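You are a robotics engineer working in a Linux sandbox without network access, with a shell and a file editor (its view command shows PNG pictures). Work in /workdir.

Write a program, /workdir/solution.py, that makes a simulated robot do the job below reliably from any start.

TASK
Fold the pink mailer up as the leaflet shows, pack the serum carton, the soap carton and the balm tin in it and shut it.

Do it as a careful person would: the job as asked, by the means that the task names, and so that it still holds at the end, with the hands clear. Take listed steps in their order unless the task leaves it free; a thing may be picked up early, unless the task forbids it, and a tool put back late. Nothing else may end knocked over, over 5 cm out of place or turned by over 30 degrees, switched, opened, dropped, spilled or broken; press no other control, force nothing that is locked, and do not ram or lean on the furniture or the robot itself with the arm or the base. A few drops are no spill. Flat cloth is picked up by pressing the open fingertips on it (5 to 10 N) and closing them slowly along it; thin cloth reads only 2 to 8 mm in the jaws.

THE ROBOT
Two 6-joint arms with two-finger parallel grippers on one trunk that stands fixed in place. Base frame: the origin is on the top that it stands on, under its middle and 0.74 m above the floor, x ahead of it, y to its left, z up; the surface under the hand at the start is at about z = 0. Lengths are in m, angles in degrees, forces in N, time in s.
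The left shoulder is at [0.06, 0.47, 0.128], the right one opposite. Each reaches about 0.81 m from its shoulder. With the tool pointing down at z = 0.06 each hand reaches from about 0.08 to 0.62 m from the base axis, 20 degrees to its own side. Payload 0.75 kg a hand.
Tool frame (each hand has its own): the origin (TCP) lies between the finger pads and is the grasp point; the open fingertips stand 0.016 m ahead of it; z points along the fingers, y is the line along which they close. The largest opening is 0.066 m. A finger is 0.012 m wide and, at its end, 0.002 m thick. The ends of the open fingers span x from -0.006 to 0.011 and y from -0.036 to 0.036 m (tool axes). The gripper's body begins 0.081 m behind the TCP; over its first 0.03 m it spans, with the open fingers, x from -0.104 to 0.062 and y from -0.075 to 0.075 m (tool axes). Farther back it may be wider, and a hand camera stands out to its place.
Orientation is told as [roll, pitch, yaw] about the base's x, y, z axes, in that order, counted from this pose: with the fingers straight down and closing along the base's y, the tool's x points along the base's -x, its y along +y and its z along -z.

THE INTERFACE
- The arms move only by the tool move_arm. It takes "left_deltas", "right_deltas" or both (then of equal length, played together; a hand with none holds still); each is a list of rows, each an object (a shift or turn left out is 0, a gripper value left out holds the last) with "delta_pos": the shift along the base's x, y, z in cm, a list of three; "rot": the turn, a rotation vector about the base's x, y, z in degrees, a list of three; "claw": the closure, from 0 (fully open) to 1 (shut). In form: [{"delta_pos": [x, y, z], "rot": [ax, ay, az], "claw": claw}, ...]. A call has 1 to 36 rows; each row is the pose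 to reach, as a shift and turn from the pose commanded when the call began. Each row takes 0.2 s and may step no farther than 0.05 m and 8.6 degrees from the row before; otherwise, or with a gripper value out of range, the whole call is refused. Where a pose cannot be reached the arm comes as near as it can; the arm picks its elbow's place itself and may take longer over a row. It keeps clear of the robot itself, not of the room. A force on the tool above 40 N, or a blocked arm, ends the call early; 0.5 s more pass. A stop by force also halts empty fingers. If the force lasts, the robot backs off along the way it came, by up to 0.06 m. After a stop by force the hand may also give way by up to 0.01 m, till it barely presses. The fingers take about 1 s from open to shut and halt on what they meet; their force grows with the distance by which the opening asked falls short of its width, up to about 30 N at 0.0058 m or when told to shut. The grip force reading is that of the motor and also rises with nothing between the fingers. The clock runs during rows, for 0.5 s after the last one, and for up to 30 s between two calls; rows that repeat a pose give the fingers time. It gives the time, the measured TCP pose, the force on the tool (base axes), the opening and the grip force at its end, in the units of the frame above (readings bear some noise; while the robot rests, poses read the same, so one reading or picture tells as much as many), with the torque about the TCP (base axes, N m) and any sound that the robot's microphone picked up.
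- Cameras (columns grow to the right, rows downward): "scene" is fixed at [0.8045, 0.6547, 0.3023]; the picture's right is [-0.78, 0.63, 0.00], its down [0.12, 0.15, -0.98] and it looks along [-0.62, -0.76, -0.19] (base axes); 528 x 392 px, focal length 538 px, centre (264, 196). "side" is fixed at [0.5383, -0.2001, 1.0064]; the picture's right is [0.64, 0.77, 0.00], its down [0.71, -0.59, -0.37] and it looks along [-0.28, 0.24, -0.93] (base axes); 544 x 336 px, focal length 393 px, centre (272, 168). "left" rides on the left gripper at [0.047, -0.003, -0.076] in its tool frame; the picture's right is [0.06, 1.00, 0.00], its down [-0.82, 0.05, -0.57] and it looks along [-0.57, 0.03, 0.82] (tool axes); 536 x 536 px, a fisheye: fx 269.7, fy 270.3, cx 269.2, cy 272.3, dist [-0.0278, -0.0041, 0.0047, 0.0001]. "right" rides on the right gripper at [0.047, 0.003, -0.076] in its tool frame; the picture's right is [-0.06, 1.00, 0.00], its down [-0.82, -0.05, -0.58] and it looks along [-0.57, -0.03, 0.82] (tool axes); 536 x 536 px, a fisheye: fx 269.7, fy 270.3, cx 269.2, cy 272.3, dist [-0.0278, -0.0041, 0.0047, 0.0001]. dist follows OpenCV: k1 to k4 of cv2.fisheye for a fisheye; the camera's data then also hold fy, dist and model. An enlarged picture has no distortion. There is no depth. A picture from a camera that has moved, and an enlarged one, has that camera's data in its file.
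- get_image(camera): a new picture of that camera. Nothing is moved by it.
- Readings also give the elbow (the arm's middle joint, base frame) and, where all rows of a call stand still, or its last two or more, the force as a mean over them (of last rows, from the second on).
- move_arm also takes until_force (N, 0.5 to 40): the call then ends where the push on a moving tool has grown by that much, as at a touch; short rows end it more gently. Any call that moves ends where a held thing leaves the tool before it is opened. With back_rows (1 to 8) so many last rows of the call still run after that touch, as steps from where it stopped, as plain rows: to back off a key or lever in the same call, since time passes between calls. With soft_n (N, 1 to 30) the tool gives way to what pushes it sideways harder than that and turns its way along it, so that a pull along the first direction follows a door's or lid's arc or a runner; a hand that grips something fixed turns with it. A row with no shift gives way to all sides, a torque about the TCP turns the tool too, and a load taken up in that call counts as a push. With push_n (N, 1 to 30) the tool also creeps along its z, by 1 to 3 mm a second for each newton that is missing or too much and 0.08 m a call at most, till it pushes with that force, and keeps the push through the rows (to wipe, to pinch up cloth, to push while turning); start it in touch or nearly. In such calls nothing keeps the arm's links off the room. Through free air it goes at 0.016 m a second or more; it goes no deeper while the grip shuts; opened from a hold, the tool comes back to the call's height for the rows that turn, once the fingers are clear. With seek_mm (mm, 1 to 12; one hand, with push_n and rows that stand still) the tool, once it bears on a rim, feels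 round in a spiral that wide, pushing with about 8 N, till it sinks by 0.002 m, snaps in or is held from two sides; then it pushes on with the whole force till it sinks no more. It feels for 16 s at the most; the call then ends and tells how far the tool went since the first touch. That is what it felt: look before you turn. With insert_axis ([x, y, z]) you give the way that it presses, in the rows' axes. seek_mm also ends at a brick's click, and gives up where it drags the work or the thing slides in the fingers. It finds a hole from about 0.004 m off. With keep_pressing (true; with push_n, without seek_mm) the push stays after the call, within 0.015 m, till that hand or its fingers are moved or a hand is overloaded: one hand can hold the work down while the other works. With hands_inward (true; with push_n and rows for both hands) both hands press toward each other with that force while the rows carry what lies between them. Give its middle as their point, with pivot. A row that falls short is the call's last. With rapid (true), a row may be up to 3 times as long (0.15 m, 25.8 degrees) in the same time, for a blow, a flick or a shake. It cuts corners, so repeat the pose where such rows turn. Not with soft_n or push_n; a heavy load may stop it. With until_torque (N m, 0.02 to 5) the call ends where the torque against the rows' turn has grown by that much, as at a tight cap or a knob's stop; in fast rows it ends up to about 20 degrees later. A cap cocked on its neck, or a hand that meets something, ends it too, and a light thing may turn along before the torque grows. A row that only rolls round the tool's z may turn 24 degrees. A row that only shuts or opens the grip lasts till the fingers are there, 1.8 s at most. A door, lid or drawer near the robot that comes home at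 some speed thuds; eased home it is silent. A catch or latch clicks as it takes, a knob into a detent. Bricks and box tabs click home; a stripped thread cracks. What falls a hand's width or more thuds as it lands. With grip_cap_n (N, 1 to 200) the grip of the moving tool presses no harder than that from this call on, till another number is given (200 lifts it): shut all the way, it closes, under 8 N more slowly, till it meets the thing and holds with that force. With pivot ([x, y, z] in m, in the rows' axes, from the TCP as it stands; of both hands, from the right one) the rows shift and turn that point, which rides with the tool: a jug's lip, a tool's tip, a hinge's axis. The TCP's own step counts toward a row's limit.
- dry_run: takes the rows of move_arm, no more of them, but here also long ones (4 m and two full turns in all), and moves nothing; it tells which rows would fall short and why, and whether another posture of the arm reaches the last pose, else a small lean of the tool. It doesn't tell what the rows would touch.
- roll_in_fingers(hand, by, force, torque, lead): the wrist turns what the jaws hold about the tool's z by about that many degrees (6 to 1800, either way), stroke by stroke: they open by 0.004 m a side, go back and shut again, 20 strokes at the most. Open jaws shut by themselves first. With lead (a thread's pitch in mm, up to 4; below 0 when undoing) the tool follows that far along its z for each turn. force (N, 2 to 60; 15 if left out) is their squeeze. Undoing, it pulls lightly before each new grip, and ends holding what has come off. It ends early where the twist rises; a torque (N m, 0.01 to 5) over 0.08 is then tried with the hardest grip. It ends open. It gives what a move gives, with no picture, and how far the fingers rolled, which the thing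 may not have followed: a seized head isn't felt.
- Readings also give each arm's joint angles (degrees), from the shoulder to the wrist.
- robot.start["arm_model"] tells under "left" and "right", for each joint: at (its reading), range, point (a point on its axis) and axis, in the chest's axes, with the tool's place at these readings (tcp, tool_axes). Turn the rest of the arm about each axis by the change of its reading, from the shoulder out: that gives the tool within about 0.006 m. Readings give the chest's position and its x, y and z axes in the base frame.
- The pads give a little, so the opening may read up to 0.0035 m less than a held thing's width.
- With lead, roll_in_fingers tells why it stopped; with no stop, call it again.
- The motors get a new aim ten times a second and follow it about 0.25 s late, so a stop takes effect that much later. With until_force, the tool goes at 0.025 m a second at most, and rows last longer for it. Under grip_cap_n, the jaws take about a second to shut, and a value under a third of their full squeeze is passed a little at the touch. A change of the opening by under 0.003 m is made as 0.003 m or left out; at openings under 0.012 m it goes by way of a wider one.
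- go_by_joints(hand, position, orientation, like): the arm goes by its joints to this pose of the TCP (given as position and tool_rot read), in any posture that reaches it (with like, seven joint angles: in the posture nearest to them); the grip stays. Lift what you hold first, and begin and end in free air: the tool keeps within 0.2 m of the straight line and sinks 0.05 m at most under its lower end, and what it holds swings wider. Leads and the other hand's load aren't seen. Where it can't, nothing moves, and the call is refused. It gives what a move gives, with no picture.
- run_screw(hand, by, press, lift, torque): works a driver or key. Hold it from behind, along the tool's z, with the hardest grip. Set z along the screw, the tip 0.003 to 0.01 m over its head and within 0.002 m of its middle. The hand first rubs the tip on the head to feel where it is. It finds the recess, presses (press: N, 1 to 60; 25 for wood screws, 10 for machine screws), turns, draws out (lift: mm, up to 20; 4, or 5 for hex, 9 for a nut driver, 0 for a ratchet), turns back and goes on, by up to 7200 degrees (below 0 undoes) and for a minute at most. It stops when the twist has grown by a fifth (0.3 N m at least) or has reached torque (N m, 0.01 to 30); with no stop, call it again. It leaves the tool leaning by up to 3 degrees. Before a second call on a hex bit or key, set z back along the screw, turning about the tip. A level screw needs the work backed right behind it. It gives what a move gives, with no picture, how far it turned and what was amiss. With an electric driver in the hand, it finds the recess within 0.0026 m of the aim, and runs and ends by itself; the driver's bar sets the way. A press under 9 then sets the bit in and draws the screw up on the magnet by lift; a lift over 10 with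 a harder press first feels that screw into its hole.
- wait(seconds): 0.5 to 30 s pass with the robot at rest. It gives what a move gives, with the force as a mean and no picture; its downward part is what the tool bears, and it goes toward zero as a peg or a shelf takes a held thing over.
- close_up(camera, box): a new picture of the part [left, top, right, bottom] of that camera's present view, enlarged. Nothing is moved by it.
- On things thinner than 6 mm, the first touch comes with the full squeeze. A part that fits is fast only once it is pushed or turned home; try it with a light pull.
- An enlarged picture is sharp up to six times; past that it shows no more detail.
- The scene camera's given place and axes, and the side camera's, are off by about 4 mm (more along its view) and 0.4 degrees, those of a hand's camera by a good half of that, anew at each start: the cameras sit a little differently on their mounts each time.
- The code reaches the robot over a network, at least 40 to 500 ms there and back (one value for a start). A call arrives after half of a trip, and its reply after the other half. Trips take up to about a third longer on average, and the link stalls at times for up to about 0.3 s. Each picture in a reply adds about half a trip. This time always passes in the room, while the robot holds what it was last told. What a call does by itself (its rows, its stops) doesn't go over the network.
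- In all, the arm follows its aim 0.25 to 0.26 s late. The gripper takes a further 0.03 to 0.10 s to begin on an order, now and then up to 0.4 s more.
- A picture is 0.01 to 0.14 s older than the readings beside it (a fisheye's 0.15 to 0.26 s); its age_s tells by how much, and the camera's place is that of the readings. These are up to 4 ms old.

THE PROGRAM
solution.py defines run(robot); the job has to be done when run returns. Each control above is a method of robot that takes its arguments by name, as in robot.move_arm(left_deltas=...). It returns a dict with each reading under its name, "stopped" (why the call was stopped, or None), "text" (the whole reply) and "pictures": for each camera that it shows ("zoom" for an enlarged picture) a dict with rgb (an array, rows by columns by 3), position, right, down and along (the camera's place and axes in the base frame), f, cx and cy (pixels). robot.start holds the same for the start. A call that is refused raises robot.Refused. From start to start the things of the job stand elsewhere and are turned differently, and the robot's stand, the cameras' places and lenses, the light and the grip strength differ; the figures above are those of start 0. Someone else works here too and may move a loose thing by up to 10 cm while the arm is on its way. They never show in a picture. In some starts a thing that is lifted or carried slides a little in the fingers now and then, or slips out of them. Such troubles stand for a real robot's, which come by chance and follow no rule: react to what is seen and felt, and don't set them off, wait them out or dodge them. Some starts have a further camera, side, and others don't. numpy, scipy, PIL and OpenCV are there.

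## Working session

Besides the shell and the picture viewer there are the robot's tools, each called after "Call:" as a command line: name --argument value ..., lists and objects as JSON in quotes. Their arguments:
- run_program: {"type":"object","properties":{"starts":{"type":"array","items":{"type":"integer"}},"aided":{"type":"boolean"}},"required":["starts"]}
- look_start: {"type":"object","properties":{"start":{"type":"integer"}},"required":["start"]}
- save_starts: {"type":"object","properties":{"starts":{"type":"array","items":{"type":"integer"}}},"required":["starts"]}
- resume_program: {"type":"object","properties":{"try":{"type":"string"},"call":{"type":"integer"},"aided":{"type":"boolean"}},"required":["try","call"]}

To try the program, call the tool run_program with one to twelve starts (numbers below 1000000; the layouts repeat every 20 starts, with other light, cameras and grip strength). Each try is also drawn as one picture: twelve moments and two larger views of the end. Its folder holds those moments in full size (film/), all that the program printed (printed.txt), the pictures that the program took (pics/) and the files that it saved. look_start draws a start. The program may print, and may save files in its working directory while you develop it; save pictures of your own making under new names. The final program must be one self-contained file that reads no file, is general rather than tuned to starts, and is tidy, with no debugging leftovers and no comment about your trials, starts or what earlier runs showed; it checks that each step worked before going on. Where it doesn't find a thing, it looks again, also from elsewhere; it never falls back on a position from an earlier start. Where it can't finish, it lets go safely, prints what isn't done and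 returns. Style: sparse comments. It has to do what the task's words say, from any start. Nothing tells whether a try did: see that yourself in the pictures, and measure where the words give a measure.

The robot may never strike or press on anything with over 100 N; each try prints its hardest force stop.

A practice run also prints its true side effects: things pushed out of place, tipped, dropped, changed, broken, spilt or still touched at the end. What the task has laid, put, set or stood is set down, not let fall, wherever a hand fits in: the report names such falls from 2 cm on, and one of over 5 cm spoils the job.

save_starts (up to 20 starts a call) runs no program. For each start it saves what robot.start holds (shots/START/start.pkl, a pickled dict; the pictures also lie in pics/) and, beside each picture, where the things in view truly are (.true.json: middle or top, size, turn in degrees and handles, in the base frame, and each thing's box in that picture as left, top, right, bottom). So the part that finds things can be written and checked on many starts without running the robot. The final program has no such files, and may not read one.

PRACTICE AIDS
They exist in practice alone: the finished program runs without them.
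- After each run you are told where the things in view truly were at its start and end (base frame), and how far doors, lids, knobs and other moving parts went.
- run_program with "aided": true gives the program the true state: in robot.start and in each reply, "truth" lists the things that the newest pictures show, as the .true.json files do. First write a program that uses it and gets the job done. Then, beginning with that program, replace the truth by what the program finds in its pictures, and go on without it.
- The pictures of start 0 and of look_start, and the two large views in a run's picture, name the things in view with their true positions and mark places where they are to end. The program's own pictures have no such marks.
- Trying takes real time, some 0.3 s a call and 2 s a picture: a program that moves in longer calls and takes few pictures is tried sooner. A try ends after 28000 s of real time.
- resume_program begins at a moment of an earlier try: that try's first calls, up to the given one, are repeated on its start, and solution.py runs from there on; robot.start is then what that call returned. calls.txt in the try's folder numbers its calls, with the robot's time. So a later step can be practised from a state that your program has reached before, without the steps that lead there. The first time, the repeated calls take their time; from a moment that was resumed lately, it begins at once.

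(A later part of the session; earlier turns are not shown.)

Call:
run_program --starts '[68,69,70,71,72,73,74,75,76,77,78,79]' --aided true

```text
start 68: the program ran to its end; ended at 391 s after 231 calls; force stops 5, the hardest at 40 N; side effects: mailer is still touched; picture: runs/069_start68/film.png
truly, at the start (base frame, m): pink mailer middle [0.251, -0.116, 0.002], turned 67.0 degrees; serum carton middle [0.201, 0.237, 0.024], turned 94.0 degrees; pink mailer inside top [0.247, -0.114, 0.003], turned 67.0 degrees; soap carton middle [0.271, 0.243, 0.02], turned 87.0 degrees; balm tin middle [0.345, 0.236, 0.02], turned 91.0 degrees; order board middle [0.273, 0.239, 0.005], turned 91.0 degrees; pink mailer right outer wall middle [0.3, 0.003, 0.002], turned to -0.0 degrees (shut 90.0, open 0.0); pink mailer right front ear middle [0.379, -0.038, 0.002], turned to -0.0 degrees (shut 90.0, open 0.0); pink mailer right wall top middle [0.313, 0.035, 0.002], turned to 0.0 degrees (shut 90.0, open 0.0); pink mailer front wall middle [0.333, -0.15, 0.002], turned to 0.0 degrees (shut 90.0, open 0.0); pink mailer right back ear middle [0.216, 0.03, 0.002], turned to 0.0 degrees (shut 90.0, open 0.0); pink mailer back wall middle [0.168, -0.081, 0.002], turned to -0.0 degrees (shut 90.0, open 0.0); pink mailer right inner wall middle [0.326, 0.065, 0.002], turned to 0.0 degrees (shut 90.0, open 0.0); pink mailer left outer wall middle [0.201, -0.235, 0.002], turned to -0.0 degrees (shut 90.0, open 0.0); pink mailer right lid wing middle [0.128, 0.054, 0.002], turned to 0.0 degrees (shut 90.0, open 0.0); pink mailer lid middle [0.087, -0.048, 0.002], turned to -0.0 degrees (shut 90.0, open 0.0)
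truly, at the end (base frame, m): pink mailer middle [0.259, -0.126, 0.002], turned 91.0 degrees; serum carton middle [0.201, 0.237, 0.024], turned 94.0 degrees; pink mailer inside top [0.255, -0.126, 0.003], turned 91.0 degrees; soap carton middle [0.271, 0.243, 0.02], turned 87.0 degrees; balm tin middle [0.345, 0.236, 0.02], turned 91.0 degrees; pink mailer front wall middle [0.348, -0.124, 0.002], turned to 0.8 degrees (shut 90.0, open 0.0); pink mailer left front ear middle [0.35, -0.245, 0.002], turned to 0.5 degrees (shut 90.0, open 0.0); pink mailer back wall middle [0.17, -0.128, 0.002], turned to 0.0 degrees (shut 90.0, open 0.0); pink mailer left outer wall middle [0.262, -0.255, 0.002], turned to 0.3 degrees (shut 90.0, open 0.0); pink mailer right outer wall middle [0.256, 0.003, 0.002], turned to 0.6 degrees (shut 90.0, open 0.0); pink mailer left back ear middle [0.174, -0.249, 0.002], turned to 0.5 degrees (shut 90.0, open 0.0); pink mailer right front ear middle [0.344, -0.003, 0.002], turned to 0.8 degrees (shut 90.0, open 0.0); pink mailer left wall top middle [0.263, -0.289, 0.002], turned to -0.3 degrees (shut 90.0, open 0.0); pink mailer right back ear middle [0.168, -0.007, 0.002], turned to 0.6 degrees (shut 90.0, open 0.0); pink mailer right wall top middle [0.255, 0.037, 0.002], turned to 0.1 degrees (shut 90.0, open 0.0); pink mailer lid middle [0.082, -0.13, 0.002], turned to -0.1 degrees (shut 90.0, open 0.0)
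truly, parts that move: pink mailer right outer wall turns from 90 (shut) to 0 (open) degrees: -0 at the start, -0 to 0.8 on the way, 0.6 at the end; pink mailer right front ear turns from 90 (shut) to 0 (open) degrees: -0 at the start, -0 to 0.8 on the way, 0.8 at the end; pink mailer right wall top turns from 90 (shut) to 0 (open) degrees: 0 at the start, 0 to 0.3 on the way, 0.1 at the end; pink mailer front wall turns from 90 (shut) to 0 (open) degrees: 0 at the start, 0 to 1.3 on the way, 0.8 at the end; pink mailer right back ear turns from 90 (shut) to 0 (open) degrees: 0 at the start, 0 to 0.6 on the way, 0.6 at the end; pink mailer back wall turns from 90 (shut) to 0 (open) degrees: -0 at the start, -0 to 0.1 on the way, 0 at the end; pink mailer right inner wall turns from 90 (shut) to 0 (open) degrees: 0 at the start, 0 to 0 on the way, 0 at the end; pink mailer left outer wall turns from 90 (shut) to 0 (open) degrees: -0 at the start, -0.1 to 0.4 on the way, 0.3 at the end
calibrated [7, 7] [ 250.3 -114.2  -22.9] 0.85 0.91
Starting a step anew, as stopped in row 7 (left hand): the force on the tool passed its limit at 40 N (the readings are from after the stop); the commanded pose is now the measured one
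Starting a step anew, as stopped in row 8 (left hand): the force on the tool passed its limit at 40 N (the readings are from after the stop); the commanded pose is now the measured one
Starting a step anew, as stopped in row 6 (left hand): the force on the tool passed its limit at 40 N (the readings are from after the stop); the commanded pose is now the measured one
Starting a step anew, as stopped in row 5 (left hand): the force on the tool passed its limit at 40 N (the readings are from after the stop); the commanded pose is now the measured one
STUCK in lift_front stopped in row 6 (left hand): the force on the tool passed its limit at 40 N (the readings are from after the stop); the commanded pose is now the measured one

start 69: the program ran to its end; ended at 863 s after 486 calls; force stops 0; side effects: none; picture: runs/069_start69/film.png
truly, at the start (base frame, m): pink mailer middle [0.249, -0.119, 0.002], turned 103.0 degrees; serum carton middle [0.197, 0.23, 0.024], turned 92.0 degrees; pink mailer inside top [0.245, -0.12, 0.003], turned 103.0 degrees; soap carton middle [0.267, 0.233, 0.02], turned 85.0 degrees; balm tin middle [0.341, 0.223, 0.02], turned 89.0 degrees; pink mailer front wall middle [0.336, -0.099, 0.002], turned to 0.0 degrees (shut 90.0, open 0.0); pink mailer right front ear middle [0.308, 0.018, 0.002], turned to -0.0 degrees (shut 90.0, open 0.0); pink mailer left front ear middle [0.362, -0.218, 0.002], turned to -0.0 degrees (shut 90.0, open 0.0); pink mailer right outer wall middle [0.22, 0.006, 0.002], turned to -0.0 degrees (shut 90.0, open 0.0); pink mailer right wall top middle [0.213, 0.039, 0.002], turned to 0.0 degrees (shut 90.0, open 0.0); pink mailer left outer wall middle [0.278, -0.245, 0.002],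 turned to -0.0 degrees (shut 90.0, open 0.0); pink mailer back wall middle [0.162, -0.14, 0.002], turned to -0.0 degrees (shut 90.0, open 0.0); pink mailer right inner wall middle [0.205, 0.072, 0.002], turned to 0.0 degrees (shut 90.0, open 0.0); pink mailer left wall top middle [0.286, -0.278, 0.002], turned to 0.0 degrees (shut 90.0, open 0.0); pink mailer right back ear middle [0.136, -0.021, 0.002], turned to 0.0 degrees (shut 90.0, open 0.0); pink mailer left back ear middle [0.191, -0.257, 0.002], turned to 0.0 degrees (shut 90.0, open 0.0)
truly, at the end (base frame, m): pink mailer middle [0.243, -0.015, 0.002], turned 88.0 degrees; serum carton middle [0.236, -0.071, 0.018], turned -4.0 degrees; pink mailer inside top [0.239, -0.015, 0.003], turned 88.0 degrees; soap carton middle [0.224, 0.03, 0.014], turned -2.0 degrees; balm tin middle [0.262, -0.023, 0.014], turned 9.0 degrees; pink mailer left wall top middle [0.239, -0.11, 0.062], turned to 93.7 degrees (shut 90.0, open 0.0); pink mailer right back ear middle [0.215, 0.081, 0.03], turned to 89.5 degrees (shut 90.0, open 0.0); pink mailer left outer wall middle [0.239, -0.114, 0.032], turned to 89.6 degrees (shut 90.0, open 0.0); pink mailer left front ear middle [0.272, -0.112, 0.031], turned to 89.5 degrees (shut 90.0, open 0.0); pink mailer left lid wing middle [0.239, -0.101, 0.038], turned to 92.1 degrees (shut 90.0, open 0.0); pink mailer right wall top middle [0.247, 0.08, 0.062], turned to 92.7 degrees (shut 90.0, open 0.0); pink mailer left inner wall middle [0.239, -0.107, 0.032], turned to 85.7 degrees (shut 90.0, open 0.0); pink mailer left back ear middle [0.207, -0.109, 0.03], turned to 89.5 degrees (shut 90.0, open 0.0); pink mailer right outer wall middle [0.247, 0.083, 0.032], turned to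 89.6 degrees (shut 90.0, open 0.0); pink mailer right inner wall middle [0.247, 0.076, 0.032], turned to 86.6 degrees (shut 90.0, open 0.0); pink mailer right lid wing middle [0.246, 0.071, 0.038], turned to 92.1 degrees (shut 90.0, open 0.0)
truly, parts that move: pink mailer front wall turns from 90 (shut) to 0 (open) degrees: 0 at the start, 0 to 161.1 on the way, 89.1 at the end; pink mailer right front ear turns from 90 (shut) to 0 (open) degrees: -0 at the start, -78.6 to 172 on the way, 89.5 at the end; pink mailer left front ear turns from 90 (shut) to 0 (open) degrees: -0 at the start, -78.6 to 172 on the way, 89.5 at the end; pink mailer right outer wall turns from 90 (shut) to 0 (open) degrees: -0 at the start, -0.1 to 90.6 on the way, 89.6 at the end; pink mailer right wall top turns from 90 (shut) to 0 (open) degrees: 0 at the start, 0 to 98.2 on the way, 92.7 at the end; pink mailer left outer wall turns from 90 (shut) to 0 (open) degrees: -0 at the start, -0.1 to 90.4 on the way, 89.6 at the end; pink mailer back wall turns from 90 (shut) to 0 (open) degrees: -0 at the start, -0 to 92.3 on the way, 91.2 at the end; pink mailer right inner wall turns from 90 (shut) to 0 (open) degrees: 0 at the start, 0 to 100.2 on the way, 86.6 at the end
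calibrated [7, 8] [ 247.7 -120.1   13.1] 0.51 0.92
Starting a step anew, as stopped in row 6 (left hand): the held thing left the tool; the commanded pose is now the measured one
held balm tin 0.82 [ 3.3  0.  -5.9] [ 0. -6.  0.] 46.5
held soap carton 0.94 [ 0.  -0.   0.5] [-0.  1.  0.] 43.2
held serum carton 0.82 [ 1.2  0.  -2. ] [-0.  -1.7  0. ] 28.1
DONE shut

start 70: the program ran to its end; ended at 1112 s after 505 calls; force stops 0; side effects: none; picture: runs/069_start70/film.png
truly, at the start (base frame, m): pink mailer middle [0.253, -0.12, 0.002], turned 67.0 degrees; serum carton middle [0.202, 0.244, 0.024], turned 92.0 degrees; pink mailer inside top [0.249, -0.119, 0.003], turned 67.0 degrees; soap carton middle [0.272, 0.246, 0.02], turned 85.0 degrees; balm tin middle [0.346, 0.237, 0.02], turned 89.0 degrees; pink mailer right front ear middle [0.382, -0.043, 0.002], turned to -0.0 degrees (shut 90.0, open 0.0); pink mailer right outer wall middle [0.304, -0.002, 0.002], turned to -0.0 degrees (shut 90.0, open 0.0); pink mailer right wall top middle [0.317, 0.029, 0.002], turned to 0.0 degrees (shut 90.0, open 0.0); pink mailer right inner wall middle [0.33, 0.06, 0.002], turned to 0.0 degrees (shut 90.0, open 0.0); pink mailer front wall middle [0.335, -0.155, 0.002], turned to 0.0 degrees (shut 90.0, open 0.0); pink mailer right back ear middle [0.22, 0.026, 0.002], turned to 0.0 degrees (shut 90.0, open 0.0); order board middle [0.274, 0.242, 0.005], turned 89.0 degrees; pink mailer back wall middle [0.171, -0.085, 0.002], turned to -0.0 degrees (shut 90.0, open 0.0); pink mailer right lid wing middle [0.132, 0.05, 0.002], turned to 0.0 degrees (shut 90.0, open 0.0); pink mailer left front ear middle [0.287, -0.266, 0.002], turned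 to -0.0 degrees (shut 90.0, open 0.0); pink mailer left outer wall middle [0.203, -0.239, 0.002], turned to -0.0 degrees (shut 90.0, open 0.0)
truly, at the end (base frame, m): pink mailer middle [0.245, -0.016, 0.002], turned 88.0 degrees; serum carton middle [0.239, -0.071, 0.018], turned -2.0 degrees; soap carton middle [0.224, 0.025, 0.014], turned -1.0 degrees; balm tin middle [0.266, -0.024, 0.014], turned 17.0 degrees; pink mailer left wall top middle [0.243, -0.112, 0.062], turned to 93.6 degrees (shut 90.0, open 0.0); pink mailer right back ear middle [0.216, 0.08, 0.03], turned to 89.5 degrees (shut 90.0, open 0.0); pink mailer right wall top middle [0.248, 0.079, 0.063], turned to 85.6 degrees (shut 90.0, open 0.0); pink mailer left outer wall middle [0.243, -0.115, 0.032], turned to 89.6 degrees (shut 90.0, open 0.0); pink mailer left front ear middle [0.276, -0.112, 0.031], turned to 89.5 degrees (shut 90.0, open 0.0); pink mailer left lid wing middle [0.243, -0.102, 0.038], turned to 93.4 degrees (shut 90.0, open 0.0); pink mailer left inner wall middle [0.243, -0.108, 0.032], turned to 85.7 degrees (shut 90.0, open 0.0); pink mailer right outer wall middle [0.248, 0.082, 0.032], turned to 89.6 degrees (shut 90.0, open 0.0); pink mailer right inner wall middle [0.248, 0.075, 0.033], turned to 93.7 degrees (shut 90.0, open 0.0); pink mailer left back ear middle [0.211, -0.111, 0.03], turned to 89.5 degrees (shut 90.0, open 0.0); pink mailer right lid wing middle [0.248, 0.069, 0.038], turned to 93.7 degrees (shut 90.0, open 0.0); order board middle [0.274, 0.242, 0.005], turned 89.0 degrees
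truly, parts that move: pink mailer right front ear turns from 90 (shut) to 0 (open) degrees: -0 at the start, -78.6 to 172 on the way, 89.5 at the end; pink mailer right outer wall turns from 90 (shut) to 0 (open) degrees: -0 at the start, -0.1 to 92.2 on the way, 89.6 at the end; pink mailer right wall top turns from 90 (shut) to 0 (open) degrees: 0 at the start, 0 to 93.6 on the way, 85.6 at the end; pink mailer right inner wall turns from 90 (shut) to 0 (open) degrees: 0 at the start, 0 to 109.9 on the way, 93.7 at the end; pink mailer front wall turns from 90 (shut) to 0 (open) degrees: 0 at the start, 0 to 161.2 on the way, 89.2 at the end; pink mailer right back ear turns from 90 (shut) to 0 (open) degrees: 0 at the start, 0 to 172 on the way, 89.5 at the end; pink mailer back wall turns from 90 (shut) to 0 (open) degrees: -0 at the start, -0 to 92.3 on the way, 91.2 at the end; pink mailer right lid wing turns from 90 (shut) to 0 (open) degrees: 0 at the start, 0 to 172 on the way, 93.7 at the end
calibrated [7, 8] [ 252.4 -119.   -23.2] 0.73 0.98
held balm tin 0.8 [-2.1  0.   4.9] [ 0.   5.8 -0. ] 46.9
held soap carton 0.81 [ 0.5  0.  -0.2] [-0. -5.  0.] 43.1
held serum carton 0.79 [-0.4 -0.  -0.5] [-0.  -2.5 -0. ] 28.1
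DONE shut

start 71: the program ran to its end; ended at 1020 s after 563 calls; force stops 2, the hardest at 40 N; side effects: none; picture: runs/069_start71/film.png
truly, at the start (base frame, m): pink mailer middle [0.248, -0.105, 0.002], turned 95.0 degrees; serum carton middle [0.207, 0.242, 0.024], turned 75.0 degrees; pink mailer inside top [0.244, -0.106, 0.003], turned 95.0 degrees; soap carton middle [0.275, 0.225, 0.02], turned 68.0 degrees; balm tin middle [0.343, 0.195, 0.02], turned 72.0 degrees; pink mailer front wall middle [0.337, -0.098, 0.002], turned to 0.0 degrees (shut 90.0, open 0.0); pink mailer right front ear middle [0.325, 0.023, 0.002], turned to -0.0 degrees (shut 90.0, open 0.0); pink mailer left front ear middle [0.346, -0.219, 0.002], turned to -0.0 degrees (shut 90.0, open 0.0); pink mailer right outer wall middle [0.237, 0.023, 0.002], turned to -0.0 degrees (shut 90.0, open 0.0); pink mailer right wall top middle [0.234, 0.057, 0.002], turned to 0.0 degrees (shut 90.0, open 0.0); pink mailer left outer wall middle [0.259, -0.234, 0.002], turned to -0.0 degrees (shut 90.0, open 0.0); pink mailer back wall middle [0.158, -0.113, 0.002], turned to -0.0 degrees (shut 90.0, open 0.0); order board middle [0.276, 0.22, 0.005], turned 72.0 degrees; pink mailer right inner wall middle [0.231, 0.09, 0.002], turned to 0.0 degrees (shut 90.0, open 0.0); pink mailer left wall top middle [0.261, -0.268, 0.002], turned to 0.0 degrees (shut 90.0, open 0.0); pink mailer right back ear middle [0.15, 0.008, 0.002], turned to 0.0 degrees (shut 90.0, open 0.0)
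truly, at the end (base frame, m): pink mailer middle [0.248, -0.01, 0.002], turned 89.0 degrees; serum carton middle [0.242, -0.063, 0.018], turned -4.0 degrees; pink mailer inside top [0.244, -0.01, 0.003], turned 89.0 degrees; soap carton middle [0.228, 0.035, 0.014], turned -2.0 degrees; balm tin middle [0.269, -0.019, 0.014], turned 2.0 degrees; pink mailer left wall top middle [0.245, -0.105, 0.062], turned to 93.6 degrees (shut 90.0, open 0.0); pink mailer right back ear middle [0.218, 0.086, 0.03], turned to 89.5 degrees (shut 90.0, open 0.0); pink mailer right wall top middle [0.25, 0.085, 0.062], turned to 92.2 degrees (shut 90.0, open 0.0); pink mailer left outer wall middle [0.245, -0.108, 0.032], turned to 89.6 degrees (shut 90.0, open 0.0); pink mailer left front ear middle [0.279, -0.106, 0.031], turned to 89.5 degrees (shut 90.0, open 0.0); pink mailer left lid wing middle [0.245, -0.096, 0.038], turned to 92.4 degrees (shut 90.0, open 0.0); pink mailer left inner wall middle [0.245, -0.101, 0.032], turned to 85.8 degrees (shut 90.0, open 0.0); pink mailer right outer wall middle [0.25, 0.089, 0.032], turned to 89.6 degrees (shut 90.0, open 0.0); pink mailer left back ear middle [0.213, -0.104, 0.03], turned to 89.5 degrees (shut 90.0, open 0.0); pink mailer right inner wall middle [0.25, 0.081, 0.032], turned to 87.1 degrees (shut 90.0, open 0.0); pink mailer right lid wing middle [0.25, 0.076, 0.038], turned to 92.5 degrees (shut 90.0, open 0.0)
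truly, parts that move: pink mailer front wall turns from 90 (shut) to 0 (open) degrees: 0 at the start, 0 to 161.3 on the way, 89.2 at the end; pink mailer right front ear turns from 90 (shut) to 0 (open) degrees: -0 at the start, -78.8 to 172 on the way, 89.5 at the end; pink mailer left front ear turns from 90 (shut) to 0 (open) degrees: -0 at the start, -78.8 to 172 on the way, 89.5 at the end; pink mailer right outer wall turns from 90 (shut) to 0 (open) degrees: -0 at the start, -0.1 to 90.4 on the way, 89.6 at the end; pink mailer right wall top turns from 90 (shut) to 0 (open) degrees: 0 at the start, 0 to 98.7 on the way, 92.2 at the end; pink mailer left outer wall turns from 90 (shut) to 0 (open) degrees: -0 at the start, -0.1 to 90.5 on the way, 89.6 at the end; pink mailer back wall turns from 90 (shut) to 0 (open) degrees: -0 at the start, -0.1 to 92.3 on the way, 91.2 at the end; pink mailer right inner wall turns from 90 (shut) to 0 (open) degrees: 0 at the start, 0 to 100.4 on the way, 87.1 at the end
calibrated [7, 8] [ 245.5 -106.6    5.2] 0.85 0.91
Starting a step anew, as stopped in row 9 (left hand): the force on the tool passed its limit at 40 N (the readings are from after the stop); the commanded pose is now the measured one
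Starting a step anew, as stopped in row 11 (left hand): the force on the tool passed its limit at 40 N (the readings are from after the stop); the commanded pose is now the measured one
held balm tin 0.8 [-5.  -0.   3.3] [-0.  6. -0.] 46.6
held soap carton 0.73 [ 4. -0. -5.] [0.  0.2 0. ] 42.9
held serum carton 0.75 [ 4.5 -0.  -5. ] [ 0. -1. -0.] 27.8
DONE shut

start 72: the program ran to its end; ended at 909 s after 520 calls; force stops 1, the hardest at 40 N; side effects: none; picture: runs/069_start72/film.png
truly, at the start (base frame, m): pink mailer middle [0.264, -0.121, 0.002], turned 105.0 degrees; serum carton middle [0.19, 0.219, 0.024], turned 109.0 degrees; pink mailer inside top [0.26, -0.122, 0.003], turned 105.0 degrees; soap carton middle [0.256, 0.242, 0.02], turned 102.0 degrees; balm tin middle [0.33, 0.255, 0.02], turned 106.0 degrees; pink mailer front wall middle [0.35, -0.098, 0.002], turned to 0.0 degrees (shut 90.0, open 0.0); pink mailer right front ear middle [0.317, 0.019, 0.002], turned to -0.0 degrees (shut 90.0, open 0.0); order board middle [0.259, 0.239, 0.005], turned 106.0 degrees; pink mailer right outer wall middle [0.23, 0.003, 0.002], turned to -0.0 degrees (shut 90.0, open 0.0); pink mailer right wall top middle [0.221, 0.036, 0.002], turned to 0.0 degrees (shut 90.0, open 0.0); pink mailer right inner wall middle [0.212, 0.068, 0.002], turned to 0.0 degrees (shut 90.0, open 0.0); pink mailer left front ear middle [0.38, -0.215, 0.002], turned to -0.0 degrees (shut 90.0, open 0.0); pink mailer back wall middle [0.177, -0.145, 0.002], turned to -0.0 degrees (shut 90.0, open 0.0); pink mailer right back ear middle [0.147, -0.027, 0.002], turned to 0.0 degrees (shut 90.0, open 0.0); pink mailer left outer wall middle [0.297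, -0.246, 0.002], turned to -0.0 degrees (shut 90.0, open 0.0); pink mailer left wall top middle [0.306, -0.278, 0.002], turned to 0.0 degrees (shut 90.0, open 0.0)
truly, at the end (base frame, m): pink mailer middle [0.24, -0.011, 0.002], turned 90.0 degrees; serum carton middle [0.236, -0.066, 0.018], turned 2.0 degrees; pink mailer inside top [0.236, -0.011, 0.003], turned 90.0 degrees; soap carton middle [0.218, 0.028, 0.014], turned 1.0 degrees; balm tin middle [0.263, -0.017, 0.014], turned 36.0 degrees; pink mailer left wall top middle [0.24, -0.107, 0.062], turned to 93.6 degrees (shut 90.0, open 0.0); pink mailer right back ear middle [0.208, 0.084, 0.03], turned to 89.5 degrees (shut 90.0, open 0.0); pink mailer right wall top middle [0.24, 0.084, 0.063], turned to 87.9 degrees (shut 90.0, open 0.0); pink mailer left outer wall middle [0.24, -0.11, 0.032], turned to 89.6 degrees (shut 90.0, open 0.0); pink mailer left lid wing middle [0.24, -0.098, 0.038], turned to 92.2 degrees (shut 90.0, open 0.0); pink mailer left front ear middle [0.273, -0.107, 0.031], turned to 89.5 degrees (shut 90.0, open 0.0); pink mailer left inner wall middle [0.24, -0.103, 0.032], turned to 85.7 degrees (shut 90.0, open 0.0); pink mailer right outer wall middle [0.24, 0.087, 0.032], turned to 89.6 degrees (shut 90.0, open 0.0); pink mailer left back ear middle [0.208, -0.107, 0.03], turned to 89.5 degrees (shut 90.0, open 0.0); pink mailer right inner wall middle [0.24, 0.08, 0.033], turned to 91.4 degrees (shut 90.0, open 0.0); pink mailer right lid wing middle [0.24, 0.075, 0.038], turned to 92.2 degrees (shut 90.0, open 0.0)
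truly, parts that move: pink mailer front wall turns from 90 (shut) to 0 (open) degrees: 0 at the start, 0 to 161.1 on the way, 89.2 at the end; pink mailer right front ear turns from 90 (shut) to 0 (open) degrees: -0 at the start, -78.6 to 172 on the way, 89.5 at the end; pink mailer right outer wall turns from 90 (shut) to 0 (open) degrees: -0 at the start, -0.1 to 92.6 on the way, 89.6 at the end; pink mailer right wall top turns from 90 (shut) to 0 (open) degrees: 0 at the start, 0 to 94.1 on the way, 87.9 at the end; pink mailer right inner wall turns from 90 (shut) to 0 (open) degrees: 0 at the start, 0 to 102.7 on the way, 91.4 at the end; pink mailer left front ear turns from 90 (shut) to 0 (open) degrees: -0 at the start, -78.6 to 172 on the way, 89.5 at the end; pink mailer back wall turns from 90 (shut) to 0 (open) degrees: -0 at the start, -0 to 92.3 on the way, 91.2 at the end; pink mailer right back ear turns from 90 (shut) to 0 (open) degrees: 0 at the start, 0 to 172 on the way, 89.5 at the end
calibrated [7, 8] [ 267.3 -120.3   15.5] 0.64 0.98
Starting a step anew, as stopped in row 8 (left hand): the force on the tool passed its limit at 40 N (the readings are from after the stop); the commanded pose is now the measured one
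held balm tin 0.99 [ 1.   0.  -0.3] [-0. -0.  0.] 46.7
held soap carton 0.97 [-0.3 -0.   2.2] [ 0.  0. -0.] 43.2
held serum carton 0.72 [0. 0. 0.] [ 0.  -1.5 -0. ] 28.4
DONE shut

start 73: the program ran to its end; ended at 1110 s after 604 calls; force stops 3, the hardest at 40 N; side effects: none; picture: runs/069_start73/film.png
truly, at the start (base frame, m): pink mailer middle [0.25, -0.125, 0.002], turned 84.0 degrees; serum carton middle [0.212, 0.244, 0.024], turned 98.0 degrees; pink mailer inside top [0.246, -0.125, 0.003], turned 84.0 degrees; soap carton middle [0.281, 0.254, 0.02], turned 91.0 degrees; balm tin middle [0.356, 0.252, 0.02], turned 95.0 degrees; pink mailer front wall middle [0.338, -0.135, 0.002], turned to 0.0 degrees (shut 90.0, open 0.0); pink mailer right front ear middle [0.351, -0.015, 0.002], turned to -0.0 degrees (shut 90.0, open 0.0); pink mailer right outer wall middle [0.264, 0.003, 0.002], turned to -0.0 degrees (shut 90.0, open 0.0); order board middle [0.284, 0.25, 0.005], turned 95.0 degrees; pink mailer right wall top middle [0.268, 0.037, 0.002], turned to 0.0 degrees (shut 90.0, open 0.0); pink mailer right inner wall middle [0.271, 0.07, 0.002], turned to 0.0 degrees (shut 90.0, open 0.0); pink mailer left front ear middle [0.324, -0.255, 0.002], turned to -0.0 degrees (shut 90.0, open 0.0); pink mailer back wall middle [0.16, -0.115, 0.002], turned to -0.0 degrees (shut 90.0, open 0.0); pink mailer right back ear middle [0.175, 0.005, 0.002], turned to 0.0 degrees (shut 90.0, open 0.0); pink mailer left outer wall middle [0.235, -0.253, 0.002], turned to -0.0 degrees (shut 90.0, open 0.0); pink mailer left wall top middle [0.231, -0.287, 0.002], turned to 0.0 degrees (shut 90.0, open 0.0)
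truly, at the end (base frame, m): pink mailer middle [0.238, -0.011, 0.002], turned 88.0 degrees; serum carton middle [0.23, -0.064, 0.018], turned -4.0 degrees; pink mailer inside top [0.234, -0.011, 0.003], turned 88.0 degrees; soap carton middle [0.219, 0.034, 0.014], turned -1.0 degrees; balm tin middle [0.259, -0.018, 0.014], turned 14.0 degrees; pink mailer left wall top middle [0.235, -0.106, 0.062], turned to 93.6 degrees (shut 90.0, open 0.0); pink mailer right back ear middle [0.208, 0.085, 0.03], turned to 89.5 degrees (shut 90.0, open 0.0); pink mailer left outer wall middle [0.235, -0.109, 0.032], turned to 89.6 degrees (shut 90.0, open 0.0); pink mailer left front ear middle [0.268, -0.107, 0.031], turned to 89.5 degrees (shut 90.0, open 0.0); pink mailer left lid wing middle [0.235, -0.097, 0.038], turned to 92.4 degrees (shut 90.0, open 0.0); pink mailer left inner wall middle [0.235, -0.102, 0.032], turned to 85.8 degrees (shut 90.0, open 0.0); pink mailer right wall top middle [0.24, 0.084, 0.063], turned to 87.3 degrees (shut 90.0, open 0.0); pink mailer left back ear middle [0.203, -0.105, 0.03], turned to 89.5 degrees (shut 90.0, open 0.0); pink mailer right outer wall middle [0.24, 0.088, 0.032], turned to 89.6 degrees (shut 90.0, open 0.0); pink mailer right inner wall middle [0.24, 0.08, 0.033], turned to 92.0 degrees (shut 90.0, open 0.0); pink mailer right lid wing middle [0.24, 0.075, 0.038], turned to 94.0 degrees (shut 90.0, open 0.0)
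truly, parts that move: pink mailer front wall turns from 90 (shut) to 0 (open) degrees: 0 at the start, 0 to 161.4 on the way, 89.2 at the end; pink mailer right front ear turns from 90 (shut) to 0 (open) degrees: -0 at the start, -78.9 to 172 on the way, 89.5 at the end; pink mailer right outer wall turns from 90 (shut) to 0 (open) degrees: -0 at the start, -0.1 to 90.4 on the way, 89.6 at the end; pink mailer right wall top turns from 90 (shut) to 0 (open) degrees: 0 at the start, 0 to 91.1 on the way, 87.3 at the end; pink mailer right inner wall turns from 90 (shut) to 0 (open) degrees: 0 at the start, 0 to 103.6 on the way, 92 at the end; pink mailer left front ear turns from 90 (shut) to 0 (open) degrees: -0 at the start, -78.9 to 172 on the way, 89.5 at the end; pink mailer back wall turns from 90 (shut) to 0 (open) degrees: -0 at the start, -0 to 92.3 on the way, 91.2 at the end; pink mailer right back ear turns from 90 (shut) to 0 (open) degrees: 0 at the start, 0 to 172 on the way, 89.5 at the end
calibrated [7, 8] [ 253.5 -124.4   -6.5] 0.79 0.93
Starting a step anew, as stopped in row 8 (left hand): the force on the tool passed its limit at 40 N (the readings are from after the stop); the commanded pose is now the measured one
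Starting a step anew, as stopped in row 7 (left hand): the force on the tool passed its limit at 40 N (the readings are from after the stop); the commanded pose is now the measured one
Starting a step anew, as stopped in row 5 (left hand): the force on the tool passed its limit at 40 N (the readings are from after the stop); the commanded pose is now the measured one
held balm tin 0.98 [ 0.3 -0.  -2.2] [-0. -2.  0.] 46.7
held soap carton 0.95 [-0.  -0.   1.5] [-0.   0.2  0. ] 43.2
held serum carton 0.82 [-4.  -0.  -0.2] [0.  1.8 0. ] 28.1
DONE shut

start 74: the program ran to its end; ended at 861 s after 494 calls; force stops 0; side effects: none; picture: runs/069_start74/film.png
truly, at the start (base frame, m): pink mailer middle [0.264, -0.13, 0.002], turned 71.0 degrees; serum carton middle [0.211, 0.217, 0.024], turned 94.0 degrees; pink mailer inside top [0.26, -0.128, 0.003], turned 71.0 degrees; soap carton middle [0.281, 0.223, 0.02], turned 87.0 degrees; balm tin middle [0.355, 0.216, 0.02], turned 91.0 degrees; pink mailer right front ear middle [0.387, -0.045, 0.002], turned to -0.0 degrees (shut 90.0, open 0.0); pink mailer front wall middle [0.348, -0.159, 0.002], turned to 0.0 degrees (shut 90.0, open 0.0); pink mailer right outer wall middle [0.307, -0.008, 0.002], turned to -0.0 degrees (shut 90.0, open 0.0); order board middle [0.283, 0.219, 0.005], turned 91.0 degrees; pink mailer right wall top middle [0.318, 0.024, 0.002], turned to 0.0 degrees (shut 90.0, open 0.0); pink mailer right inner wall middle [0.329, 0.055, 0.002], turned to 0.0 degrees (shut 90.0, open 0.0); pink mailer right back ear middle [0.221, 0.014, 0.002], turned to 0.0 degrees (shut 90.0, open 0.0); pink mailer back wall middle [0.179, -0.1, 0.002], turned to -0.0 degrees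 (shut 90.0, open 0.0); pink mailer left front ear middle [0.306, -0.273, 0.002], turned to -0.0 degrees (shut 90.0, open 0.0); pink mailer left outer wall middle [0.221, -0.251, 0.002], turned to -0.0 degrees (shut 90.0, open 0.0); pink mailer left wall top middle [0.209, -0.283, 0.002], turned to 0.0 degrees (shut 90.0, open 0.0)
truly, at the end (base frame, m): pink mailer middle [0.247, -0.017, 0.002], turned 88.0 degrees; serum carton middle [0.243, -0.072, 0.018], turned -3.0 degrees; pink mailer inside top [0.243, -0.017, 0.003], turned 88.0 degrees; soap carton middle [0.226, 0.028, 0.014], turned -2.0 degrees; balm tin middle [0.269, -0.023, 0.014], turned 20.0 degrees; pink mailer left wall top middle [0.245, -0.112, 0.062], turned to 93.5 degrees (shut 90.0, open 0.0); pink mailer right back ear middle [0.218, 0.079, 0.03], turned to 89.5 degrees (shut 90.0, open 0.0); pink mailer left outer wall middle [0.244, -0.115, 0.032], turned to 89.6 degrees (shut 90.0, open 0.0); pink mailer left front ear middle [0.278, -0.113, 0.031], turned to 89.5 degrees (shut 90.0, open 0.0); pink mailer right wall top middle [0.25, 0.079, 0.063], turned to 88.5 degrees (shut 90.0, open 0.0); pink mailer left lid wing middle [0.245, -0.103, 0.038], turned to 92.2 degrees (shut 90.0, open 0.0); pink mailer left inner wall middle [0.245, -0.108, 0.032], turned to 85.8 degrees (shut 90.0, open 0.0); pink mailer right outer wall middle [0.25, 0.082, 0.032], turned to 89.5 degrees (shut 90.0, open 0.0); pink mailer left back ear middle [0.212, -0.111, 0.03], turned to 89.5 degrees (shut 90.0, open 0.0); pink mailer right inner wall middle [0.25, 0.075, 0.033], turned to 90.8 degrees (shut 90.0, open 0.0); pink mailer right lid wing middle [0.25, 0.069, 0.038], turned to 92.2 degrees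 (shut 90.0, open 0.0)
truly, parts that move: pink mailer right front ear turns from 90 (shut) to 0 (open) degrees: -0 at the start, -78.5 to 172 on the way, 89.5 at the end; pink mailer front wall turns from 90 (shut) to 0 (open) degrees: 0 at the start, 0 to 161.1 on the way, 89.1 at the end; pink mailer right outer wall turns from 90 (shut) to 0 (open) degrees: -0 at the start, -0.1 to 90.5 on the way, 89.5 at the end; pink mailer right wall top turns from 90 (shut) to 0 (open) degrees: 0 at the start, -0.1 to 98.5 on the way, 88.5 at the end; pink mailer right inner wall turns from 90 (shut) to 0 (open) degrees: 0 at the start, 0 to 106.5 on the way, 90.8 at the end; pink mailer right back ear turns from 90 (shut) to 0 (open) degrees: 0 at the start, 0 to 172 on the way, 89.5 at the end; pink mailer back wall turns from 90 (shut) to 0 (open) degrees: -0 at the start, -0 to 92.3 on the way, 91.2 at the end; pink mailer left front ear turns from 90 (shut) to 0 (open) degrees: -0 at the start, -78.5 to 172 on the way, 89.5 at the end
calibrated [7, 8] [ 261.9 -126.7  -19. ] 0.88 0.99
held balm tin 0.92 [1.1 0.  0.4] [ 0.  -0.2  0. ] 46.8
held soap carton 0.95 [-0.  0. -2.] [-0.  -0.5 -0. ] 42.9
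held serum carton 0.91 [ 1.5  0.  -2. ] [ 0.  -0.5 -0. ] 27.8
DONE shut

start 75: the program ran to its end; ended at 686 s after 454 calls; force stops 2, the hardest at 40 N; side effects: mailer flap is still touched; picture: runs/069_start75/film.png
truly, at the start (base frame, m): pink mailer middle [0.273, -0.128, 0.002], turned 82.0 degrees; serum carton middle [0.196, 0.228, 0.024], turned 103.0 degrees; pink mailer inside top [0.269, -0.128, 0.003], turned 82.0 degrees; soap carton middle [0.264, 0.243, 0.02], turned 96.0 degrees; balm tin middle [0.339, 0.247, 0.02], turned 100.0 degrees; pink mailer right outer wall middle [0.292, -0.001, 0.002], turned to -0.0 degrees (shut 90.0, open 0.0); pink mailer right wall top middle [0.296, 0.033, 0.002], turned to 0.0 degrees (shut 90.0, open 0.0); pink mailer right back ear middle [0.203, 0.004, 0.002], turned to 0.0 degrees (shut 90.0, open 0.0); pink mailer right front ear middle [0.378, -0.021, 0.002], turned to -0.0 degrees (shut 90.0, open 0.0); pink mailer back wall middle [0.184, -0.116, 0.002], turned to -0.0 degrees (shut 90.0, open 0.0); pink mailer right inner wall middle [0.301, 0.066, 0.002], turned to 0.0 degrees (shut 90.0, open 0.0); pink mailer front wall middle [0.361, -0.141, 0.002], turned to 0.0 degrees (shut 90.0, open 0.0); pink mailer right lid wing middle [0.112, 0.005, 0.002], turned to 0.0 degrees (shut 90.0, open 0.0); order board middle [0.267, 0.239, 0.005], turned 100.0 degrees; pink mailer lid middle [0.098, -0.103, 0.002], turned to -0.0 degrees (shut 90.0, open 0.0); pink mailer left outer wall middle [0.255, -0.256, 0.002], turned to -0.0 degrees (shut 90.0, open 0.0)
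truly, at the end (base frame, m): pink mailer middle [0.259, -0.127, 0.015], turned 90.0 degrees; serum carton middle [0.196, 0.228, 0.024], turned 103.0 degrees; pink mailer inside top [0.255, -0.127, 0.016], turned 90.0 degrees; soap carton middle [0.264, 0.243, 0.02], turned 96.0 degrees; balm tin middle [0.339, 0.247, 0.02], turned 100.0 degrees; pink mailer right inner wall middle [0.241, 0.008, 0.087], turned to 30.4 degrees (shut 90.0, open 0.0); pink mailer right wall top middle [0.248, 0.018, 0.057], turned to 40.7 degrees (shut 90.0, open 0.0); pink mailer right front ear middle [0.285, -0.034, 0.054], turned to 94.1 degrees (shut 90.0, open 0.0); pink mailer right outer wall middle [0.254, -0.005, 0.034], turned to 39.9 degrees (shut 90.0, open 0.0); pink mailer left front ear middle [0.331, -0.241, 0.061], turned to -44.1 degrees (shut 90.0, open 0.0); pink mailer left wall top middle [0.26, -0.29, 0.016], turned to -0.1 degrees (shut 90.0, open 0.0); pink mailer right back ear middle [0.186, -0.034, 0.038], turned to 92.9 degrees (shut 90.0, open 0.0); pink mailer left inner wall middle [0.26, -0.323, 0.016], turned to -0.2 degrees (shut 90.0, open 0.0); pink mailer left outer wall middle [0.26, -0.256, 0.016], turned to 0.4 degrees (shut 90.0, open 0.0); pink mailer left back ear middle [0.187, -0.224, 0.038], turned to 86.7 degrees (shut 90.0, open 0.0); pink mailer front wall middle [0.312, -0.127, 0.059], turned to 85.4 degrees (shut 90.0, open 0.0)
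truly, parts that move: pink mailer right outer wall turns from 90 (shut) to 0 (open) degrees: -0 at the start, -0.1 to 92 on the way, 39.9 at the end; pink mailer right wall top turns from 90 (shut) to 0 (open) degrees: 0 at the start, -0.1 to 75.7 on the way, 40.7 at the end; pink mailer right back ear turns from 90 (shut) to 0 (open) degrees: 0 at the start, 0 to 172 on the way, 92.9 at the end; pink mailer right front ear turns from 90 (shut) to 0 (open) degrees: -0 at the start, -78.7 to 172 on the way, 94.1 at the end; pink mailer back wall turns from 90 (shut) to 0 (open) degrees: -0 at the start, -0 to 90.1 on the way, 38.8 at the end; pink mailer right inner wall turns from 90 (shut) to 0 (open) degrees: 0 at the start, 0 to 64.4 on the way, 30.4 at the end; pink mailer front wall turns from 90 (shut) to 0 (open) degrees: 0 at the start, 0 to 161.2 on the way, 85.4 at the end; pink mailer right lid wing turns from 90 (shut) to 0 (open) degrees: 0 at the start, 0 to 0.2 on the way, 0.2 at the end
calibrated [7, 8] [ 276.6 -125.1   -7.7] 0.92 0.98
Starting a step anew, as stopped in row 10 (left hand): the force on the tool passed its limit at 40 N (the readings are from after the stop); the commanded pose is now the measured one
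Starting a step anew, as stopped in row 6 (left hand): the force on the tool passed its limit at 40 N (the readings are from after the stop); the commanded pose is now the measured one
Starting a step anew, as the mailer cannot be made out
Starting a step anew, as the mailer cannot be made out
Starting a step anew, as the mailer cannot be made out
Starting a step anew, as the mailer cannot be made out
Starting a step anew, as the mailer cannot be made out
STUCK in close_side_left the mailer cannot be made out

start 76: the program ran to its end; ended at 954 s after 495 calls; force stops 0; side effects: none; picture: runs/069_start76/film.png
truly, at the start (base frame, m): pink mailer middle [0.266, -0.124, 0.002], turned 123.0 degrees; serum carton middle [0.189, 0.2, 0.024], turned 104.0 degrees; pink mailer inside top [0.263, -0.126, 0.003], turned 123.0 degrees; soap carton middle [0.257, 0.217, 0.02], turned 97.0 degrees; balm tin middle [0.331, 0.223, 0.02], turned 101.0 degrees; pink mailer front wall middle [0.341, -0.076, 0.002], turned to 0.0 degrees (shut 90.0, open 0.0); pink mailer right front ear middle [0.275, 0.026, 0.002], turned to -0.0 degrees (shut 90.0, open 0.0); order board middle [0.26, 0.213, 0.005], turned 101.0 degrees; pink mailer left front ear middle [0.406, -0.179, 0.002], turned to -0.0 degrees (shut 90.0, open 0.0); pink mailer right outer wall middle [0.197, -0.015, 0.002], turned to -0.0 degrees (shut 90.0, open 0.0); pink mailer right wall top middle [0.179, 0.013, 0.002], turned to 0.0 degrees (shut 90.0, open 0.0); pink mailer left outer wall middle [0.336, -0.233, 0.002], turned to -0.0 degrees (shut 90.0, open 0.0); pink mailer back wall middle [0.191, -0.172, 0.002], turned to -0.0 degrees (shut 90.0, open 0.0); pink mailer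 right inner wall middle [0.161, 0.041, 0.002], turned to 0.0 degrees (shut 90.0, open 0.0); pink mailer left wall top middle [0.354, -0.261, 0.002], turned to 0.0 degrees (shut 90.0, open 0.0); pink mailer right back ear middle [0.127, -0.069, 0.002], turned to 0.0 degrees (shut 90.0, open 0.0)
truly, at the end (base frame, m): pink mailer middle [0.239, -0.009, 0.002], turned 88.0 degrees; serum carton middle [0.229, -0.068, 0.018], turned -2.0 degrees; pink mailer inside top [0.235, -0.009, 0.003], turned 88.0 degrees; soap carton middle [0.218, 0.037, 0.014], turned -2.0 degrees; balm tin middle [0.26, -0.013, 0.014], turned 29.0 degrees; pink mailer left wall top middle [0.236, -0.105, 0.062], turned to 93.6 degrees (shut 90.0, open 0.0); pink mailer right wall top middle [0.242, 0.086, 0.063], turned to 86.9 degrees (shut 90.0, open 0.0); pink mailer left outer wall middle [0.236, -0.108, 0.032], turned to 89.6 degrees (shut 90.0, open 0.0); pink mailer left front ear middle [0.269, -0.106, 0.031], turned to 89.5 degrees (shut 90.0, open 0.0); pink mailer left lid wing middle [0.236, -0.095, 0.038], turned to 92.8 degrees (shut 90.0, open 0.0); pink mailer left inner wall middle [0.236, -0.101, 0.032], turned to 85.7 degrees (shut 90.0, open 0.0); pink mailer right outer wall middle [0.242, 0.089, 0.032], turned to 89.6 degrees (shut 90.0, open 0.0); pink mailer right inner wall middle [0.242, 0.082, 0.033], turned to 92.4 degrees (shut 90.0, open 0.0); pink mailer right lid wing middle [0.242, 0.076, 0.038], turned to 92.7 degrees (shut 90.0, open 0.0); pink mailer left back ear middle [0.204, -0.103, 0.03], turned to 89.5 degrees (shut 90.0, open 0.0); order board middle [0.26, 0.213, 0.005], turned 101.0 degrees
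truly, parts that move: pink mailer front wall turns from 90 (shut) to 0 (open) degrees: 0 at the start, 0 to 161.2 on the way, 89.2 at the end; pink mailer right front ear turns from 90 (shut) to 0 (open) degrees: -0 at the start, -78.6 to 172 on the way, 89.5 at the end; pink mailer left front ear turns from 90 (shut) to 0 (open) degrees: -0 at the start, -78.6 to 172 on the way, 89.5 at the end; pink mailer right outer wall turns from 90 (shut) to 0 (open) degrees: -0 at the start, -0.1 to 90.4 on the way, 89.6 at the end; pink mailer right wall top turns from 90 (shut) to 0 (open) degrees: 0 at the start, 0 to 98.5 on the way, 86.9 at the end; pink mailer left outer wall turns from 90 (shut) to 0 (open) degrees: -0 at the start, -0.1 to 90.5 on the way, 89.6 at the end; pink mailer back wall turns from 90 (shut) to 0 (open) degrees: -0 at the start, -0 to 92.3 on the way, 91.2 at the end; pink mailer right inner wall turns from 90 (shut) to 0 (open) degrees: 0 at the start, 0 to 110.2 on the way, 92.4 at the end
calibrated [7, 8] [ 268.1 -125.9   32.5] 0.73 0.98
held balm tin 0.84 [-1.7  0.   4.1] [ 0.   2.5 -0. ] 46.7
held soap carton 0.94 [-1.1  0.   1.7] [ 0.  0. -0.] 43.2
held serum carton 0.75 [ 7.2 -0.  -7.3] [-0.  -2.5  0. ] 28.2
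DONE shut

start 77: the program ran to its end; ended at 891 s after 495 calls; force stops 0; side effects: none; picture: runs/069_start77/film.png
truly, at the start (base frame, m): pink mailer middle [0.279, -0.105, 0.002], turned 71.0 degrees; serum carton middle [0.207, 0.229, 0.024], turned 97.0 degrees; pink mailer inside top [0.276, -0.103, 0.003], turned 71.0 degrees; soap carton middle [0.277, 0.238, 0.02], turned 90.0 degrees; balm tin middle [0.351, 0.235, 0.02], turned 94.0 degrees; pink mailer back wall middle [0.195, -0.075, 0.002], turned to -0.0 degrees (shut 90.0, open 0.0); pink mailer right outer wall middle [0.322, 0.017, 0.002], turned to -0.0 degrees (shut 90.0, open 0.0); pink mailer right back ear middle [0.236, 0.039, 0.002], turned to 0.0 degrees (shut 90.0, open 0.0); pink mailer front wall middle [0.364, -0.134, 0.002], turned to 0.0 degrees (shut 90.0, open 0.0); pink mailer right wall top middle [0.333, 0.049, 0.002], turned to 0.0 degrees (shut 90.0, open 0.0); pink mailer right front ear middle [0.403, -0.019, 0.002], turned to -0.0 degrees (shut 90.0, open 0.0); pink mailer right inner wall middle [0.344, 0.08, 0.002], turned to 0.0 degrees (shut 90.0, open 0.0); pink mailer lid middle [0.112, -0.046, 0.002], turned to -0.0 degrees (shut 90.0, open 0.0); pink mailer left outer wall middle [0.237, -0.226, 0.002], turned to -0.0 degrees (shut 90.0, open 0.0); pink mailer left back ear middle [0.156, -0.19, 0.002], turned to 0.0 degrees (shut 90.0, open 0.0); pink mailer right lid wing middle [0.147, 0.058, 0.002], turned to 0.0 degrees (shut 90.0, open 0.0)
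truly, at the end (base frame, m): pink mailer middle [0.248, -0.016, 0.002], turned 87.0 degrees; serum carton middle [0.243, -0.071, 0.018], turned -4.0 degrees; pink mailer inside top [0.244, -0.016, 0.003], turned 87.0 degrees; soap carton middle [0.231, 0.026, 0.014], turned -4.0 degrees; balm tin middle [0.273, -0.028, 0.014], turned 22.0 degrees; pink mailer left wall top middle [0.243, -0.111, 0.062], turned to 93.6 degrees (shut 90.0, open 0.0); pink mailer left outer wall middle [0.242, -0.114, 0.032], turned to 89.6 degrees (shut 90.0, open 0.0); pink mailer left front ear middle [0.276, -0.113, 0.031], turned to 89.5 degrees (shut 90.0, open 0.0); pink mailer left lid wing middle [0.243, -0.102, 0.038], turned to 92.5 degrees (shut 90.0, open 0.0); pink mailer right wall top middle [0.254, 0.079, 0.063], turned to 87.7 degrees (shut 90.0, open 0.0); pink mailer left inner wall middle [0.243, -0.107, 0.032], turned to 85.7 degrees (shut 90.0, open 0.0); pink mailer left back ear middle [0.211, -0.109, 0.03], turned to 89.5 degrees (shut 90.0, open 0.0); pink mailer right outer wall middle [0.254, 0.082, 0.032], turned to 89.6 degrees (shut 90.0, open 0.0); pink mailer right inner wall middle [0.254, 0.075, 0.033], turned to 91.6 degrees (shut 90.0, open 0.0); pink mailer right lid wing middle [0.253, 0.07, 0.038], turned to 92.4 degrees (shut 90.0, open 0.0); order board middle [0.279, 0.234, 0.005], turned 94.0 degrees
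truly, parts that move: pink mailer back wall turns from 90 (shut) to 0 (open) degrees: -0 at the start, -0 to 92.3 on the way, 91.2 at the end; pink mailer right outer wall turns from 90 (shut) to 0 (open) degrees: -0 at the start, -0.1 to 90.4 on the way, 89.6 at the end; pink mailer right back ear turns from 90 (shut) to 0 (open) degrees: 0 at the start, 0 to 172 on the way, 89.5 at the end; pink mailer front wall turns from 90 (shut) to 0 (open) degrees: 0 at the start, 0 to 161.1 on the way, 89.2 at the end; pink mailer right wall top turns from 90 (shut) to 0 (open) degrees: 0 at the start, -0.1 to 99.4 on the way, 87.7 at the end; pink mailer right front ear turns from 90 (shut) to 0 (open) degrees: -0 at the start, -78.5 to 172 on the way, 89.5 at the end; pink mailer right inner wall turns from 90 (shut) to 0 (open) degrees: 0 at the start, 0 to 109.8 on the way, 91.6 at the end; pink mailer lid turns from 90 (shut) to 0 (open) degrees: -0 at the start, -1.1 to 91.1 on the way, 91.1 at the end
calibrated [7, 7] [ 283.5 -100.7  -18.3] 1.28 0.95
held balm tin 0.93 [ 2.8 -0.  -3.8] [-0.  -1.5 -0. ] 47.0
held soap carton 0.87 [-0.2  0.  -3.2] [ 0.   0.5 -0. ] 43.3
held serum carton 0.77 [-0.   0.  -0.5] [-0.   1.3  0. ] 28.1
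DONE shut

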